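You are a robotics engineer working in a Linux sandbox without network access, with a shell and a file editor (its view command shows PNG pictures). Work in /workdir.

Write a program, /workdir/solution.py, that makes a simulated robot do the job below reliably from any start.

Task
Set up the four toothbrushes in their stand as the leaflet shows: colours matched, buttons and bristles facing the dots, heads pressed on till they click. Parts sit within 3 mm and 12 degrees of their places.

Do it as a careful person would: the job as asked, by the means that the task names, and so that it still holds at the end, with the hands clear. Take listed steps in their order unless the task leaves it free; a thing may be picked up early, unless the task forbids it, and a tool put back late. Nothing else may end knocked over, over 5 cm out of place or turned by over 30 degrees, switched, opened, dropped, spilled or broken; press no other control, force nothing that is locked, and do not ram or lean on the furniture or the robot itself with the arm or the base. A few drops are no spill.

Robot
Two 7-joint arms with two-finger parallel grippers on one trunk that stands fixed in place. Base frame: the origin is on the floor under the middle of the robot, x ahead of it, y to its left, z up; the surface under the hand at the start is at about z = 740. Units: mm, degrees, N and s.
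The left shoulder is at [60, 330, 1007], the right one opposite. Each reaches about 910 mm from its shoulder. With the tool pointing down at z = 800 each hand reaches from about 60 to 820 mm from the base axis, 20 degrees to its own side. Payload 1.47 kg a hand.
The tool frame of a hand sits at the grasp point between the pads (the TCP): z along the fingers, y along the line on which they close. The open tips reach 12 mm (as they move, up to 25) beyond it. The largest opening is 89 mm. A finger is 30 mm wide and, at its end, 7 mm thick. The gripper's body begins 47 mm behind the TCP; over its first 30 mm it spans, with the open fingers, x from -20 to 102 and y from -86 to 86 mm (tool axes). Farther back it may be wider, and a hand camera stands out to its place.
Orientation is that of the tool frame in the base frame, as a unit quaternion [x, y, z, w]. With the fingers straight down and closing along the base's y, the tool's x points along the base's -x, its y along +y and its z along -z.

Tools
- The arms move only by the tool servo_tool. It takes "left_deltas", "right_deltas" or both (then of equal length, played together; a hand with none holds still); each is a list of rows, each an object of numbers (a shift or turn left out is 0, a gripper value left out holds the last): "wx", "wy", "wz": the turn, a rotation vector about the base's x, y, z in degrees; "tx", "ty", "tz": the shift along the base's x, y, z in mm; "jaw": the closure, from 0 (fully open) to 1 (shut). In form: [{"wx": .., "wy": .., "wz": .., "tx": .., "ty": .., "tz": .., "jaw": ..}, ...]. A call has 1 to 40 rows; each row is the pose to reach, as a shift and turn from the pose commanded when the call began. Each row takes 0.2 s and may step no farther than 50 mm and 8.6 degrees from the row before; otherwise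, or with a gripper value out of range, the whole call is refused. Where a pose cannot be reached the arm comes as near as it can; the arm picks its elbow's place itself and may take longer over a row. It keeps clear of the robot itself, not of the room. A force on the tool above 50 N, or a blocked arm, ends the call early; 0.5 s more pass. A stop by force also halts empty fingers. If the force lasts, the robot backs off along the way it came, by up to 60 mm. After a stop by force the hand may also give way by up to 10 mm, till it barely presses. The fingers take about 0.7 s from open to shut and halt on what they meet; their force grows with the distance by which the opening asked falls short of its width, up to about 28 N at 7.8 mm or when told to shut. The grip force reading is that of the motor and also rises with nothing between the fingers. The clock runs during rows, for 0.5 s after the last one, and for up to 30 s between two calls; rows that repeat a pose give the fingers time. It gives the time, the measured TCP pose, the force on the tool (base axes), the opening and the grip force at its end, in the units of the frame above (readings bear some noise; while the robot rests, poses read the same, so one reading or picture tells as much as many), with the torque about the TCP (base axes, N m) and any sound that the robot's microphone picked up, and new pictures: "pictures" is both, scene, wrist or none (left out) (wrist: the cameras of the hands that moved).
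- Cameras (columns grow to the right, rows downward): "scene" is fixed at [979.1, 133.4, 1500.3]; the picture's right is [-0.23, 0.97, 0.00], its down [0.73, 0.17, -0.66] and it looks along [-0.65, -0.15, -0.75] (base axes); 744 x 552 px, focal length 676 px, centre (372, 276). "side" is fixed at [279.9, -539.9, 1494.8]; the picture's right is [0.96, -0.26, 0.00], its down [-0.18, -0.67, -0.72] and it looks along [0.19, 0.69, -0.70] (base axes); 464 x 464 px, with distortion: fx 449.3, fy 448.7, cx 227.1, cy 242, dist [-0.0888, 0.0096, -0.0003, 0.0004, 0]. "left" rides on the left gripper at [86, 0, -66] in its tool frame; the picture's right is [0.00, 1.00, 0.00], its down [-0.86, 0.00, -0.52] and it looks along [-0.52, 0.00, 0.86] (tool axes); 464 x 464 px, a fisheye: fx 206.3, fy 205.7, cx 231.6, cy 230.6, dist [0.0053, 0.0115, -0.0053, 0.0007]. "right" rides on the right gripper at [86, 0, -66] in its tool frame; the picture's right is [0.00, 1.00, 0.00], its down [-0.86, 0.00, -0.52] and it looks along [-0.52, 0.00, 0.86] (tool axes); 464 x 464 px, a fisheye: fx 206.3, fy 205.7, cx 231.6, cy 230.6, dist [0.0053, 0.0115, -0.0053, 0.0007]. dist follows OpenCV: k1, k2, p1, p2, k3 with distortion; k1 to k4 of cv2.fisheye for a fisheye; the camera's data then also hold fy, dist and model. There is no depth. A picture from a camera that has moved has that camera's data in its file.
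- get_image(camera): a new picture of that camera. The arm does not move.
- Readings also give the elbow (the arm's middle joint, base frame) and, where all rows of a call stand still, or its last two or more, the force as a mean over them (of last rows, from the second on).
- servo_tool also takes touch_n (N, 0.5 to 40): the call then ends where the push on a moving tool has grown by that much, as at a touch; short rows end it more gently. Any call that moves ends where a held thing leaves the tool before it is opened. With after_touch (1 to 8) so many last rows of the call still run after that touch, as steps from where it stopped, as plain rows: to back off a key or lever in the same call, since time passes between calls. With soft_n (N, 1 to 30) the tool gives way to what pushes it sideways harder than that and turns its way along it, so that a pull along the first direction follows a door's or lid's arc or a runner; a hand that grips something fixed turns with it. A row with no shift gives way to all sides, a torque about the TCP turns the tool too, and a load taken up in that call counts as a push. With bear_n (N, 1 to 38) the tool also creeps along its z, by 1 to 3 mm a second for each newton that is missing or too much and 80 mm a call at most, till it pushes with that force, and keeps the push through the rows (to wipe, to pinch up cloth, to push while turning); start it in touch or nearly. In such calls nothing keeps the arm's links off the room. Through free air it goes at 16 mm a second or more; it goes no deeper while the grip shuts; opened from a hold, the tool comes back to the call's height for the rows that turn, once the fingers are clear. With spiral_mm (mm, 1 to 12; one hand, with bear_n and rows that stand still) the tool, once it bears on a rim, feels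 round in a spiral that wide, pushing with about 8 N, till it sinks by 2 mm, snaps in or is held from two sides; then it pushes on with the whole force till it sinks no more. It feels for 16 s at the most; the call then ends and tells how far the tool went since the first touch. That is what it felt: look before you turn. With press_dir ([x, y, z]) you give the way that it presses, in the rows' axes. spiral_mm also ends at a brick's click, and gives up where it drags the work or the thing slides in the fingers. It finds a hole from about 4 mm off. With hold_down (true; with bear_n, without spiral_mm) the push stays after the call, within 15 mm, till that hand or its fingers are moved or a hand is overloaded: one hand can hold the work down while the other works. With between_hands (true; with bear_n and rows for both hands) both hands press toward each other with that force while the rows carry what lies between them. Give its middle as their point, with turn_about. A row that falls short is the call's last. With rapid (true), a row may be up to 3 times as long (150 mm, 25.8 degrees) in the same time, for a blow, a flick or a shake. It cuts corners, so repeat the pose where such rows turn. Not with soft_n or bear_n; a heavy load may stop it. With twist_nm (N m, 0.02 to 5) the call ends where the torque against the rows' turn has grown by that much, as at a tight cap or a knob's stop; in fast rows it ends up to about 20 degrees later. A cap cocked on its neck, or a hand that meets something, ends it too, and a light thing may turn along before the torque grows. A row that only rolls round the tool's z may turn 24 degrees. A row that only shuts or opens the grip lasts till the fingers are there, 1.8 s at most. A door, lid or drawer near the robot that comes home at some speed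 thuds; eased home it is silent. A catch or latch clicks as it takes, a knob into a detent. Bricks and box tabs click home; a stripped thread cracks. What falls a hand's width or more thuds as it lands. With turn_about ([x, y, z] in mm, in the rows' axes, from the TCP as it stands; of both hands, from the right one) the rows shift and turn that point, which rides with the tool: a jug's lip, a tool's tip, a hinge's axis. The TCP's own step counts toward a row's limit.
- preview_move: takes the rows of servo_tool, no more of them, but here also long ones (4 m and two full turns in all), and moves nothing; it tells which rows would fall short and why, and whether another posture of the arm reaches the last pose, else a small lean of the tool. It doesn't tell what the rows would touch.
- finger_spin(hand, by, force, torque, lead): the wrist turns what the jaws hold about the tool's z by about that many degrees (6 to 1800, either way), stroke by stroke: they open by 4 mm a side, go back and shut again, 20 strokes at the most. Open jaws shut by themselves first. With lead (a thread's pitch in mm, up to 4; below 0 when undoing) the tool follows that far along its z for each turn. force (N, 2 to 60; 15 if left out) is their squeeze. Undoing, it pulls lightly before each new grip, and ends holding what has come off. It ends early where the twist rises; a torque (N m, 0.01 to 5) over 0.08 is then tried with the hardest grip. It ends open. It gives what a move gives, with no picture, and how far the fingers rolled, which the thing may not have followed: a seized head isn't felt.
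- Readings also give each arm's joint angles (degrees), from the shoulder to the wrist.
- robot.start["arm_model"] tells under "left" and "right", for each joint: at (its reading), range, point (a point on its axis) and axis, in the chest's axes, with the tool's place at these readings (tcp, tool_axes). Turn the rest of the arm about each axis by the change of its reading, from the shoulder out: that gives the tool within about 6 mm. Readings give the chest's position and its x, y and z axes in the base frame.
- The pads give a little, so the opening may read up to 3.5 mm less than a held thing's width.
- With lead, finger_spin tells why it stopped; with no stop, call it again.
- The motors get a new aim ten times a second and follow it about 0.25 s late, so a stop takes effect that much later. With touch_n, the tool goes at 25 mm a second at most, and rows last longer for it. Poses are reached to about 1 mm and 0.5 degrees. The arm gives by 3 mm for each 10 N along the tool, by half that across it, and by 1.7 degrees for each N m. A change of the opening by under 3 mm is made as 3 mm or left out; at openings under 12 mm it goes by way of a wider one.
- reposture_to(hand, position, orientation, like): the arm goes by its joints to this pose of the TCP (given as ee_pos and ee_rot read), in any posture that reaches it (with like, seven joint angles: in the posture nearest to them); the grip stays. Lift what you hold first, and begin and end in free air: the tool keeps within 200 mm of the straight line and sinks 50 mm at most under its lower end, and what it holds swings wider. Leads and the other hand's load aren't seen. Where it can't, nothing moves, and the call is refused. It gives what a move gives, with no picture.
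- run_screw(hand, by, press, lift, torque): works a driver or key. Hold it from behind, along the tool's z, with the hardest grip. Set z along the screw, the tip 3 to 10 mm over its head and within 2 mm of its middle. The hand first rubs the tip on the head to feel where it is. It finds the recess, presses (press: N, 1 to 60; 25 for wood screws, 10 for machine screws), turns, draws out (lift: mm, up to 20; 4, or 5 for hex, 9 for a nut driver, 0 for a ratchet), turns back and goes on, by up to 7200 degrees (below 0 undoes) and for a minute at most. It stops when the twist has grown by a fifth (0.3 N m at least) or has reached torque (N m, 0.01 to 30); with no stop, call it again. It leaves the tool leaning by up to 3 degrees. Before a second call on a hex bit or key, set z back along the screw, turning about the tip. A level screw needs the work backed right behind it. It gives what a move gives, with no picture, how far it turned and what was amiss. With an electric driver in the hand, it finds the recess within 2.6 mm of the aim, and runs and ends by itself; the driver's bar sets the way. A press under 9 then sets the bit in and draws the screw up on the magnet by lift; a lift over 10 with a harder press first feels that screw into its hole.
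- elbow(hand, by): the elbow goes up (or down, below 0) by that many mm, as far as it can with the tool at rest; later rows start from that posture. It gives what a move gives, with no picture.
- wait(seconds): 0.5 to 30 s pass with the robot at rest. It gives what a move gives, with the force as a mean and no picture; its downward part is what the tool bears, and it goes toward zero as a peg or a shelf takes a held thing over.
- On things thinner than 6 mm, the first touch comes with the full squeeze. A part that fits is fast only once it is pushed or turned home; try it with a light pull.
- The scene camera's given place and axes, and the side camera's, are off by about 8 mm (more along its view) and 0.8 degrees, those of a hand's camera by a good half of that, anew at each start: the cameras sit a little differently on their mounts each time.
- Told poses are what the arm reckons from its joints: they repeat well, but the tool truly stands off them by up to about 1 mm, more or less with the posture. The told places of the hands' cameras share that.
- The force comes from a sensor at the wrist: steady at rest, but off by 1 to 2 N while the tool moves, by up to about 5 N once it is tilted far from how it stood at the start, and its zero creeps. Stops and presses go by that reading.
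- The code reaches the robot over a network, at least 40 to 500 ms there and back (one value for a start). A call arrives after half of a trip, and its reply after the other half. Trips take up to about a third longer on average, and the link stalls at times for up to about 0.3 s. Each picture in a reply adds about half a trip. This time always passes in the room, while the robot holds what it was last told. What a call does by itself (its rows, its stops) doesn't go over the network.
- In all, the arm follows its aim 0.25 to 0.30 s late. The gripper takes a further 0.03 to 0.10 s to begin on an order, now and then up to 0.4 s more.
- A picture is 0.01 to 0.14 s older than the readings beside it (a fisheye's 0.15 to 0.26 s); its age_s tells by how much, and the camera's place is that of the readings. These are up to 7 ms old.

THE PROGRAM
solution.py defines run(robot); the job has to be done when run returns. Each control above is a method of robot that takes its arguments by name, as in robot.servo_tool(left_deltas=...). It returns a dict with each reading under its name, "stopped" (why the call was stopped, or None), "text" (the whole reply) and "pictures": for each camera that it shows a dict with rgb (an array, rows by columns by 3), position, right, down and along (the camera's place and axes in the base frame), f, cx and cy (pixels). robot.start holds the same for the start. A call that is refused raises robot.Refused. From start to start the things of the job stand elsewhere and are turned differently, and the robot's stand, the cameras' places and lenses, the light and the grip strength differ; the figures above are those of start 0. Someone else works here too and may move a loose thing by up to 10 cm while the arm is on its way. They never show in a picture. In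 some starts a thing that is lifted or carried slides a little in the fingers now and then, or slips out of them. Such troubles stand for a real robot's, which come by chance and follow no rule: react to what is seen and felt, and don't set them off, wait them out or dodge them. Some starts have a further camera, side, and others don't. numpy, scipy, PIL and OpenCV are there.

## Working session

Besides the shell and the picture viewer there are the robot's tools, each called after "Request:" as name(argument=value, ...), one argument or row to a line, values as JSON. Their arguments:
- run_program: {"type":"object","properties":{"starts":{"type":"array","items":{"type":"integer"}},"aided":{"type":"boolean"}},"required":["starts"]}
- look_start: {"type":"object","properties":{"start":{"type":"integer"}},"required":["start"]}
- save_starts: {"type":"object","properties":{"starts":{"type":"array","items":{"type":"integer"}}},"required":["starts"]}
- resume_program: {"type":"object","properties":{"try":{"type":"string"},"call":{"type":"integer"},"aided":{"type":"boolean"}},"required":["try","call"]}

Start 0 reads:
t: 0.0
left_ee_pos: [359.5, 154.6, 1086.3]
left_ee_rot: [-0.001, 1.0, -0.001, 0.0]
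left_wrist_force: [0.0, 0.0, 0.0]
left_moment: [0.0, 0.0, 0.0]
left_finger_gap: 88.8
left_gripper_force: 0.1
left_joint angles: [61.5, -28.3, -23.6, 121.5, -10.9, 84.8, -138.4]
left_elbow: [31.9, 424.9, 1288.0]
right_ee_pos: [374.6, -111.3, 1082.8]
right_ee_rot: [-0.001, 1.0, 0.0, 0.0]
right_wrist_force: [0.0, 0.0, 0.0]
right_moment: [0.0, 0.0, 0.0]
right_finger_gap: 88.8
right_gripper_force: 0.1
right_joint angles: [48.2, -18.8, -11.1, 116.6, -3.6, 81.9, -141.9]
right_elbow: [37.0, -371.0, 1301.0]
chest position: [-0.2, -0.1, 1007.1]
chest axes: [[1.0, 0.0, 0.0], [0.0, 1.0, 0.0], [0.0, 0.0, 1.0]]
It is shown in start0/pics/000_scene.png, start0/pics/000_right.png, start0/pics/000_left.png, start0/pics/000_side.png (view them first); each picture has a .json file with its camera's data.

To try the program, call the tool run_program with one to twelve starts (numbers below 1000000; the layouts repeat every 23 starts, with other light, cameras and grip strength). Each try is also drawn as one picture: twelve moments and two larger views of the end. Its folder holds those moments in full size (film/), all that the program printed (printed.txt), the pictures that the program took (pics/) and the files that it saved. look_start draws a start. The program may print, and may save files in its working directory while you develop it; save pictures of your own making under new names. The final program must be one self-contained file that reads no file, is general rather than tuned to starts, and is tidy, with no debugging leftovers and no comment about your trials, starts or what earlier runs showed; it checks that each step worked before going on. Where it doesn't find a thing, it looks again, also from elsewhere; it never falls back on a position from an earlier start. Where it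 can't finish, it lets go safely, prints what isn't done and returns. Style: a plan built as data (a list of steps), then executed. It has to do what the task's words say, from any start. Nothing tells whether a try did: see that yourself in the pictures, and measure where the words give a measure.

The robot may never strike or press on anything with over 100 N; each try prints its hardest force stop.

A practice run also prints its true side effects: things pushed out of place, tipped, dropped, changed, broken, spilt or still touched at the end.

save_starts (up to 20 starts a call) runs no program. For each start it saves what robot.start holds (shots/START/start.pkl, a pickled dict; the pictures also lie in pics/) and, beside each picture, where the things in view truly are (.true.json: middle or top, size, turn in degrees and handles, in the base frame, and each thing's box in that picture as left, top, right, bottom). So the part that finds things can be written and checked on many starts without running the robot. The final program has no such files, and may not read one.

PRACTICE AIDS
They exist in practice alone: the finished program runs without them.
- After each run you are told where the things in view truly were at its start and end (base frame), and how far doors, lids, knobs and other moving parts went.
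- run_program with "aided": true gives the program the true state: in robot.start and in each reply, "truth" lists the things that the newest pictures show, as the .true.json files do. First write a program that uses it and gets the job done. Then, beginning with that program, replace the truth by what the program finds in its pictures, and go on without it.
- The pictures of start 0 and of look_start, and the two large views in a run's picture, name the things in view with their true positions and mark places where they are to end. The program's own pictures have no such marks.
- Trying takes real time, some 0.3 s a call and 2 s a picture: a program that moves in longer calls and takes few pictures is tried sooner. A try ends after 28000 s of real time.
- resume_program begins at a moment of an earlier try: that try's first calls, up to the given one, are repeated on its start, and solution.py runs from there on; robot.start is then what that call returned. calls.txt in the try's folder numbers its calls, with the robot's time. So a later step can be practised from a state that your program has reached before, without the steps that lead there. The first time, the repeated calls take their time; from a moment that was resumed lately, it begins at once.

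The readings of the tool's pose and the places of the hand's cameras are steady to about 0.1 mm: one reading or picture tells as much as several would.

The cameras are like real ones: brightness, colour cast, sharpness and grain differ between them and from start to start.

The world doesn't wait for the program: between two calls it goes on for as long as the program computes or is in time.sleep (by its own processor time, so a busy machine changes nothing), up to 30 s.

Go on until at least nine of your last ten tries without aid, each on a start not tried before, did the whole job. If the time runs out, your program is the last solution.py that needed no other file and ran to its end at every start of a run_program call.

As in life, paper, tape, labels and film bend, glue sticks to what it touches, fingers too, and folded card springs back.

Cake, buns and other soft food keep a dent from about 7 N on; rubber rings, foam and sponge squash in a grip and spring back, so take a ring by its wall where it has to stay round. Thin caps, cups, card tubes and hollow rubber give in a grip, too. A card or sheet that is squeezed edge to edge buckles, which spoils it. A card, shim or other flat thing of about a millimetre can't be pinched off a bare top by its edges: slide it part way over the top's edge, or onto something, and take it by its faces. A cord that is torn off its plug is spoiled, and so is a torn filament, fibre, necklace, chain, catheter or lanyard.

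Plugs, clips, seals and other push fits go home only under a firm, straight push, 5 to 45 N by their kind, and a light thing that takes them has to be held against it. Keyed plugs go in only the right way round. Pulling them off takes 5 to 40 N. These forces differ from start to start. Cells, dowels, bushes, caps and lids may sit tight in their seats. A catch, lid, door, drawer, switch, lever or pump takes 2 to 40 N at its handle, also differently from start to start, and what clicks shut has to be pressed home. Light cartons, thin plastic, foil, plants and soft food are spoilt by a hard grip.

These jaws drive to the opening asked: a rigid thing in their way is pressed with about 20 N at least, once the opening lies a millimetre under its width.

```bash
cd /workdir; ls -laR . | head -60; cat start0/pics/*.json; nproc; free -g; python3 -c "import cv2, numpy, scipy; print(cv2.__version__, numpy.__version__, scipy.__version__)"; python3 --version
```

```text
.:
total 16
drwxr-xr-x  4 agent agent 4096 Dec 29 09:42 .
drwxr-xr-x 22 root  root  4096 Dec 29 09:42 ..
drwxr-xr-x  2 agent agent 4096 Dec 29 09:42 pics
drwxr-xr-x  3 agent agent 4096 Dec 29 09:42 start0

./pics:
total 8
drwxr-xr-x 2 agent agent 4096 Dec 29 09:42 .
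drwxr-xr-x 4 agent agent 4096 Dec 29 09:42 ..

./start0:
total 12
drwxr-xr-x 3 agent agent 4096 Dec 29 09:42 .
drwxr-xr-x 4 agent agent 4096 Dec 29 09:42 ..
drwxr-xr-x 2 agent agent 4096 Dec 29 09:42 pics

./start0/pics:
total 1624
drwxr-xr-x 2 agent agent   4096 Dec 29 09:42 .
drwxr-xr-x 3 agent agent   4096 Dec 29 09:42 ..
-rw-r--r-- 1 agent agent    269 Jan  1  1970 000_left.json
-rw-r--r-- 1 agent agent 319594 Jan  1  1970 000_left.png
-rw-r--r-- 1 agent agent    267 Jan  1  1970 000_right.json
-rw-r--r-- 1 agent agent 316728 Jan  1  1970 000_right.png
-rw-r--r-- 1 agent agent    196 Jan  1  1970 000_scene.json
-rw-r--r-- 1 agent agent 647806 Jan  1  1970 000_scene.png
-rw-r--r-- 1 agent agent    276 Jan  1  1970 000_side.json
-rw-r--r-- 1 agent agent 340809 Jan  1  1970 000_side.png
{"position": [273.8, 154.4, 1151.7], "right": [-0.0027, 1.0, -0.0013], "down": [0.8554, 0.003, 0.5179], "along": [0.5179, 0.0003, -0.8554], "f": 206.3, "cx": 231.6, "cy": 230.6, "fy": 205.7, "dist": [0.0053, 0.0115, -0.0053, 0.0007], "model": "fisheye", "age_s": 0.199}{"position": [288.0, -112.4, 1148.9], "right": [-0.0026, 1.0, 0.0008], "down": [0.8553, 0.0018, 0.518], "along": [0.518, 0.0021, -0.8553], "f": 206.3, "cx": 231.6, "cy": 230.6, "fy": 205.7, "dist": [0.0053, 0.0115, -0.0053, 0.0007], "model": "fisheye", "age_s": 0.24}{"position": [979.1, 133.4, 1500.3], "right": [-0.2251, 0.9743, 0.0], "down": [0.7282, 0.1682, -0.6644], "along": [-0.6474, -0.1496, -0.7474], "f": 676.5, "cx": 372.0, "cy": 276.0, "age_s": 0.042}{"position": [279.9, -539.9, 1494.8], "right": [0.9649, -0.2625, 0.0], "down": [-0.1833, -0.6738, -0.7159], "along": [0.1879, 0.6907, -0.6982], "f": 449.3, "cx": 227.1, "cy": 242.0, "fy": 448.7, "dist": [-0.0888, 0.0096, -0.0003, 0.0004, 0], "model": "radial", "age_s":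 0.048}2
               total        used        free      shared  buff/cache   available
Mem:               3           0           3           0           0           3
Swap:              0           0           0
4.12.0 2.3.5 1.16.1
Python 3.13.15
```

View /workdir/start0/pics/000_scene.png

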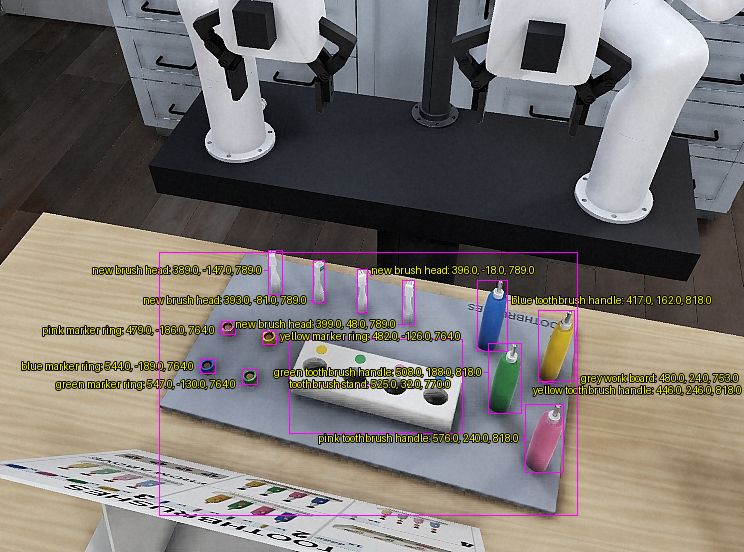

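View /workdir/start0/pics/000_right.png

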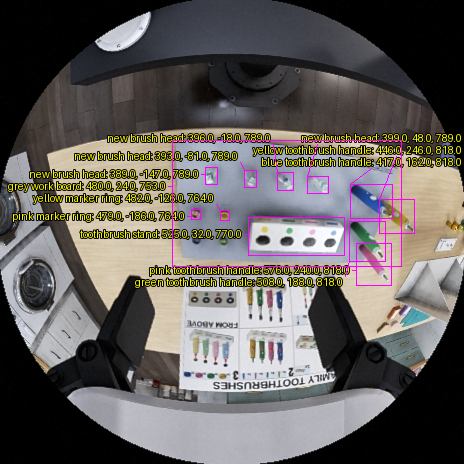

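View /workdir/start0/pics/000_left.png

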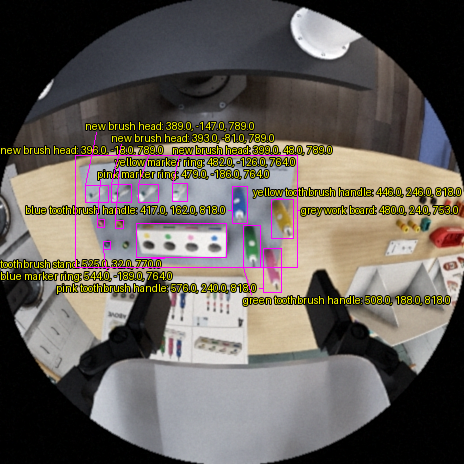

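View /workdir/start0/pics/000_side.png

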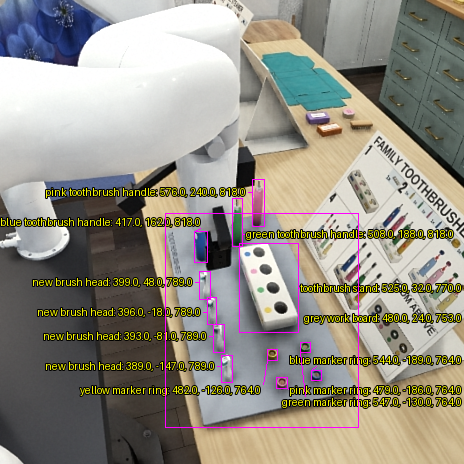

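Request:
save_starts(
  starts=[0,1,2,3,4,5,6,7,8,9,10,11],
)

```text
shots/0: start.pkl, pics/000_scene.true.json, pics/000_right.true.json, pics/000_left.true.json, pics/000_side.true.json
shots/1: start.pkl, pics/000_scene.true.json, pics/000_right.true.json, pics/000_left.true.json, pics/000_side.true.json
shots/2: start.pkl, pics/000_scene.true.json, pics/000_right.true.json, pics/000_left.true.json, pics/000_side.true.json
shots/3: start.pkl, pics/000_scene.true.json, pics/000_right.true.json, pics/000_left.true.json, pics/000_side.true.json
shots/4: start.pkl, pics/000_scene.true.json, pics/000_right.true.json, pics/000_left.true.json, pics/000_side.true.json
shots/5: start.pkl, pics/000_scene.true.json, pics/000_right.true.json, pics/000_left.true.json, pics/000_side.true.json
shots/6: start.pkl, pics/000_scene.true.json, pics/000_right.true.json, pics/000_left.true.json, pics/000_side.true.json
shots/7: start.pkl, pics/000_scene.true.json, pics/000_right.true.json, pics/000_left.true.json, pics/000_side.true.json
shots/8: start.pkl, pics/000_scene.true.json, pics/000_right.true.json, pics/000_left.true.json, pics/000_side.true.json
shots/9: start.pkl, pics/000_scene.true.json, pics/000_right.true.json, pics/000_left.true.json, pics/000_side.true.json
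shots/10: start.pkl, pics/000_scene.true.json, pics/000_right.true.json, pics/000_left.true.json, pics/000_side.true.json
shots/11: start.pkl, pics/000_scene.true.json, pics/000_right.true.json, pics/000_left.true.json, pics/000_side.true.json
```

```bash
cd /workdir; ls -la shots/0 shots/0/pics; cat shots/0/pics/000_scene.true.json; echo; python3 -c "
import pickle
s=pickle.load(open('shots/0/start.pkl','rb'))
for k,v in s.items():
    if k=='pictures':
        for c,p in v.items(): print(c,{a:(b.shape if a=='rgb' else b) for a,b in p.items()})
    else: print(k,repr(v))
"
```

```text
shots/0:
total 3116
drwxr-xr-x  3 agent agent    4096 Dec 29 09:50 .
drwxr-xr-x 14 agent agent    4096 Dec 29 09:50 ..
drwxr-xr-x  2 agent agent    4096 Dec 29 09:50 pics
-rw-r--r--  1 agent agent 3175065 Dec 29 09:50 start.pkl

shots/0/pics:
total 1596
drwxr-xr-x 2 agent agent   4096 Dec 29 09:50 .
drwxr-xr-x 3 agent agent   4096 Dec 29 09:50 ..
-rw-r--r-- 1 agent agent    269 Jan  1  1970 000_left.json
-rw-r--r-- 1 agent agent 310249 Jan  1  1970 000_left.png
-rw-r--r-- 1 agent agent   2473 Jan  1  1970 000_left.true.json
-rw-r--r-- 1 agent agent    267 Jan  1  1970 000_right.json
-rw-r--r-- 1 agent agent 306869 Jan  1  1970 000_right.png
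-rw-r--r-- 1 agent agent   2447 Jan  1  1970 000_right.true.json
-rw-r--r-- 1 agent agent    196 Jan  1  1970 000_scene.json
-rw-r--r-- 1 agent agent 643500 Jan  1  1970 000_scene.png
-rw-r--r-- 1 agent agent   2505 Jan  1  1970 000_scene.true.json
-rw-r--r-- 1 agent agent    276 Jan  1  1970 000_side.json
-rw-r--r-- 1 agent agent 327490 Jan  1  1970 000_side.png
-rw-r--r-- 1 agent agent   2476 Jan  1  1970 000_side.true.json
{"time_s": 0.0, "things": [{"name": "toothbrush stand", "centre": [525.0, 32.0, 770.0], "size": [208.0, 68.0, 36.0], "yaw": -93.0, "tilt": 0, "foot_top_z": [752.0, 788.0], "box": [289, 339, 462, 433]}, {"name": "blue toothbrush handle", "centre": [417.0, 162.0, 818.0], "size": [28.0, 23.0, 132.0], "yaw": -68.0, "tilt": 0, "foot_top_z": [752.0, 884.0], "box": [477, 280, 507, 351]}, {"name": "blue marker ring", "centre": [544.0, -189.0, 764.0], "size": [17.0, 18.0, 8.0], "yaw": -93.0, "tilt": 0, "foot_top_z": [760.0, 768.0], "box": [200, 359, 215, 373]}, {"name": "pink toothbrush handle", "centre": [576.0, 240.0, 818.0], "size": [28.0, 23.0, 132.0], "yaw": -123.0, "tilt": 0, "foot_top_z": [752.0, 884.0], "box": [525, 404, 563, 472]}, {"name": "pink marker ring", "centre": [479.0, -186.0, 764.0], "size": [17.0, 18.0, 8.0], "yaw": -93.0, "tilt": 0, "foot_top_z": [760.0, 768.0], "box": [221, 321, 235, 334]}, {"name": "green toothbrush handle", "centre": [508.0, 188.0, 818.0], "size": [28.0, 23.0, 132.0], "yaw": -93.0, "tilt": 0, "foot_top_z": [752.0, 884.0], "box": [488, 343, 521, 413]}, {"name": "green marker ring", "centre": [547.0, -130.0, 764.0], "size": [17.0, 18.0, 8.0], "yaw": -93.0, "tilt": 0, "foot_top_z": [760.0, 768.0], "box": [242, 369, 257, 384]}, {"name": "yellow toothbrush handle", "centre": [446.0, 246.0, 818.0], "size": [28.0, 23.0, 132.0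], "yaw": -43.0, "tilt": 0, "foot_top_z": [752.0, 884.0], "box": [538, 310, 574, 381]}, {"name": "yellow marker ring", "centre": [482.0, -126.0, 764.0], "size": [17.0, 18.0, 8.0], "yaw": -93.0, "tilt": 0, "foot_top_z": [760.0, 768.0], "box": [262, 331, 276, 344]}, {"name": "new brush head", "centre": [399.0, 48.0, 789.0], "size": [14.0, 18.0, 75.0], "yaw": -93.0, "tilt": 0, "foot_top_z": [752.0, 827.0], "box": [402, 280, 414, 324]}, {"name": "new brush head", "centre": [396.0, -18.0, 789.0], "size": [14.0, 18.0, 75.0], "yaw": -58.0, "tilt": 0, "foot_top_z": [752.0, 827.0], "box": [357, 269, 367, 313]}, {"name": "new brush head", "centre": [393.0, -81.0, 789.0], "size": [14.0, 18.0, 75.0], "yaw": -118.0, "tilt": 0, "foot_top_z": [752.0, 827.0], "box": [313, 260, 324, 303]}, {"name": "new brush head", "centre": [389.0, -147.0, 789.0], "size": [14.0, 18.0, 75.0], "yaw": -78.0, "tilt": 0, "foot_top_z": [752.0, 827.0], "box": [268, 250, 282, 294]}, {"name": "grey work board", "centre": [480.0, 24.0, 753.0], "size": [500.0, 280.0, 26.0], "yaw": -93.0, "tilt": 0, "foot_top_z": [740.0, 766.0], "box": [159, 252, 577, 515]}]}
stopped None
text 't: 0.0\nleft_ee_pos: [359.5, 154.6, 1086.3]\nleft_ee_rot: [-0.001, 1.0, -0.001, 0.0]\nleft_wrist_force: [0.0, 0.0, 0.0]\nleft_moment: [0.0, 0.0, 0.0]\nleft_finger_gap: 88.8\nleft_gripper_force: 0.1\nleft_joint angles: [61.5, -28.3, -23.6, 121.5, -10.9, 84.8, -138.4]\nleft_elbow: [31.9, 424.9, 1288.0]\nright_ee_pos: [374.6, -111.3, 1082.8]\nright_ee_rot: [-0.001, 1.0, 0.0, 0.0]\nright_wrist_force: [0.0, 0.0, 0.0]\nright_moment: [0.0, 0.0, 0.0]\nright_finger_gap: 88.8\nright_gripper_force: 0.1\nright_joint angles: [48.2, -18.8, -11.1, 116.6, -3.6, 81.9, -141.9]\nright_elbow: [37.0, -371.0, 1301.0]\nchest position: [-0.2, -0.1, 1007.1]\nchest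 axes: [[1.0, 0.0, 0.0], [0.0, 1.0, 0.0], [0.0, 0.0, 1.0]]'
t 0.0
left_ee_pos [359.5, 154.6, 1086.3]
left_ee_rot [-0.001, 1.0, -0.001, 0.0]
left_wrist_force [0.0, 0.0, 0.0]
left_moment [0.0, 0.0, 0.0]
left_finger_gap 88.8
left_gripper_force 0.1
left_joint angles [61.5, -28.3, -23.6, 121.5, -10.9, 84.8, -138.4]
left_elbow [31.9, 424.9, 1288.0]
right_ee_pos [374.6, -111.3, 1082.8]
right_ee_rot [-0.001, 1.0, 0.0, 0.0]
right_wrist_force [0.0, 0.0, 0.0]
right_moment [0.0, 0.0, 0.0]
right_finger_gap 88.8
right_gripper_force 0.1
right_joint angles [48.2, -18.8, -11.1, 116.6, -3.6, 81.9, -141.9]
right_elbow [37.0, -371.0, 1301.0]
chest position [-0.2, -0.1, 1007.1]
chest axes [[1.0, 0.0, 0.0], [0.0, 1.0, 0.0], [0.0, 0.0, 1.0]]
scene {'position': array([ 979.1,  133.4, 1500.3]), 'right': array([-0.2251,  0.9743,  0.    ]), 'down': array([ 0.7282,  0.1682, -0.6644]), 'along': array([-0.6474, -0.1496, -0.7474]), 'f': 676.5, 'cx': 372.0, 'cy': 276.0, 'age_s': 0.042, 'rgb': (552, 744, 3)}
right {'position': array([ 288. , -112.4, 1148.9]), 'right': array([-2.6e-03,  1.0e+00,  8.0e-04]), 'down': array([0.8553, 0.0018, 0.518 ]), 'along': array([ 0.518 ,  0.0021, -0.8553]), 'f': 206.3, 'cx': 231.6, 'cy': 230.6, 'fy': 205.7, 'dist': array([ 0.0053,  0.0115, -0.0053,  0.0007]), 'model': 'fisheye', 'age_s': 0.24, 'rgb': (464, 464, 3)}
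left {'position': array([ 273.8,  154.4, 1151.7]), 'right': array([-0.0027,  1.    , -0.0013]), 'down': array([0.8554, 0.003 , 0.5179]), 'along': array([ 5.179e-01,  3.000e-04, -8.554e-01]), 'f': 206.3, 'cx': 231.6, 'cy': 230.6, 'fy': 205.7, 'dist': array([ 0.0053,  0.0115, -0.0053,  0.0007]), 'model': 'fisheye', 'age_s': 0.199, 'rgb': (464, 464, 3)}
side {'position': array([ 279.9, -539.9, 1494.8]), 'right': array([ 0.9649, -0.2625,  0.    ]), 'down': array([-0.1833, -0.6738, -0.7159]), 'along': array([ 0.1879,  0.6907, -0.6982]), 'f': 449.3, 'cx': 227.1, 'cy': 242.0, 'fy': 448.7, 'dist': array([-0.0888,  0.0096, -0.0003,  0.0004,  0.    ]), 'model': 'radial', 'age_s': 0.048, 'rgb': (464, 464, 3)}
arm_model {'left': {'at': [61.51, -28.28, -23.55, 121.47, -10.91, 84.85, -138.44], 'range': [[-175.0, 175.0], [-116.0, 118.0], [-175.0, 175.0], [-3.0, 181.0], [-175.0, 175.0], [-95.0, 178.0], [-175.0, 175.0]], 'point': [[60.0, 330.0, 0.0], [60.0, 330.0, 0.0], [-6.2, 452.0, 258.0], [32.4, 424.8, 280.8], [302.8, 205.3, 326.1], [302.8, 205.3, 326.1], [359.7, 154.8, 229.1]], 'axis': [[0.0, 0.0, -1.0], [0.8789, 0.4769, 0.0], [0.226, -0.4165, -0.8806], [0.6379, 0.7465, -0.1893], [-0.7459, 0.66, 0.0892], [0.6626, 0.749, -0.0009], [0.0001, 0.0011, 1.0]], 'slides': [False, False, False, False, False, False, False], 'tcp': [359.6, 154.6, 79.3], 'tool_axes': [[-1.0, -0.0011, 0.0001], [-0.0011, 1.0, -0.0011], [-0.0001, -0.0011, -1.0]]}, 'right': {'at': [48.19, -18.83, -11.07, 116.58, -3.57, 81.9, -141.88], 'range': [[-175.0, 175.0], [-116.0, 118.0], [-175.0, 175.0], [-3.0, 181.0], [-175.0, 175.0], [-95.0, 178.0], [-175.0, 175.0]], 'point': [[60.0, -330.0, 0.0], [60.0, -330.0, 0.0], [-3.0, -400.5, 277.3], [37.0, -370.8, 294.0], [315.0, -158.2, 322.5], [315.0, -158.2, 322.5], [374.8, -111.2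, 225.5]], 'axis': [[0.0, 0.0, 1.0], [-0.7453, 0.6667, 0.0], [-0.2152, -0.2405, 0.9465], [-0.6103, 0.7897, 0.062], [0.7781, 0.6123, -0.1403], [-0.6184, 0.7859, 0.0002], [0.0004, 0.0006, -1.0]], 'slides': [False, False, False, False, False, False, False], 'tcp': [374.8, -111.1, 75.7], 'tool_axes': [[-1.0, -0.0013, -0.0004], [-0.0013, 1.0, 0.0006], [0.0004, 0.0006, -1.0]]}}
```

Request:
save_starts(
  starts=[12,13,14,15,16,17,18,19,20,21,22],
)

```text
shots/12: start.pkl, pics/000_scene.true.json, pics/000_right.true.json, pics/000_left.true.json, pics/000_side.true.json
shots/13: start.pkl, pics/000_scene.true.json, pics/000_right.true.json, pics/000_left.true.json, pics/000_side.true.json
shots/14: start.pkl, pics/000_scene.true.json, pics/000_right.true.json, pics/000_left.true.json, pics/000_side.true.json
shots/15: start.pkl, pics/000_scene.true.json, pics/000_right.true.json, pics/000_left.true.json, pics/000_side.true.json
shots/16: start.pkl, pics/000_scene.true.json, pics/000_right.true.json, pics/000_left.true.json, pics/000_side.true.json
shots/17: start.pkl, pics/000_scene.true.json, pics/000_right.true.json, pics/000_left.true.json, pics/000_side.true.json
shots/18: start.pkl, pics/000_scene.true.json, pics/000_right.true.json, pics/000_left.true.json, pics/000_side.true.json
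shots/19: start.pkl, pics/000_scene.true.json, pics/000_right.true.json, pics/000_left.true.json, pics/000_side.true.json
shots/20: start.pkl, pics/000_scene.true.json, pics/000_right.true.json, pics/000_left.true.json, pics/000_side.true.json
shots/21: start.pkl, pics/000_scene.true.json, pics/000_right.true.json, pics/000_left.true.json, pics/000_side.true.json
shots/22: start.pkl, pics/000_scene.true.json, pics/000_right.true.json, pics/000_left.true.json, pics/000_side.true.json
```

```bash
cd /workdir; mkdir -p v; python3 -c "
import json,glob,pickle
for s in range(23):
    T={}
    for c in ['scene','left','right','side']:
        try: t=json.load(open(f'shots/{s}/pics/000_{c}.true.json'))
        except: continue
        for x in t['things']: T[(x['name'],tuple(x['centre']))]=x
    st=pickle.load(open(f'shots/{s}/start.pkl','rb'))
    print('---',s,st['left_ee_pos'],st['right_ee_pos'],st['chest position'],[k for k in st if k in('scene','side')], st['scene']['position'],st['scene']['f'],st['left']['f'],st['left']['rgb'].shape)
    for k in sorted(T): x=T[k]; print('  ',x['name'],x['centre'],x['size'],x['yaw'],x['foot_top_z'])
" > v/all.txt; head -120 v/all.txt; grep -- --- v/all.txt
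```

```text
Traceback (most recent call last):
  File "<string>", line 10, in <module>
    print('---',s,st['left_ee_pos'],st['right_ee_pos'],st['chest position'],[k for k in st if k in('scene','side')], st['scene']['position'],st['scene']['f'],st['left']['f'],st['left']['rgb'].shape)
                                                                                                                     ~~^^^^^^^^^
KeyError: 'scene'
```

```bash
cd /workdir; python3 -c "
from PIL import Image
a=Image.open('shots/0/pics/000_scene.png').crop((130,220,630,552)).resize((1500,996),Image.LANCZOS); a.save('v/a.png')
a=Image.open('shots/0/pics/000_right.png').crop((150,130,430,410)).resize((1120,1120),Image.LANCZOS); a.save('v/b.png')
a=Image.open('shots/0/pics/000_side.png').crop((150,120,464,434)).resize((1256,1256),Image.LANCZOS); a.save('v/c.png')
"
```

```text
(no output)
```

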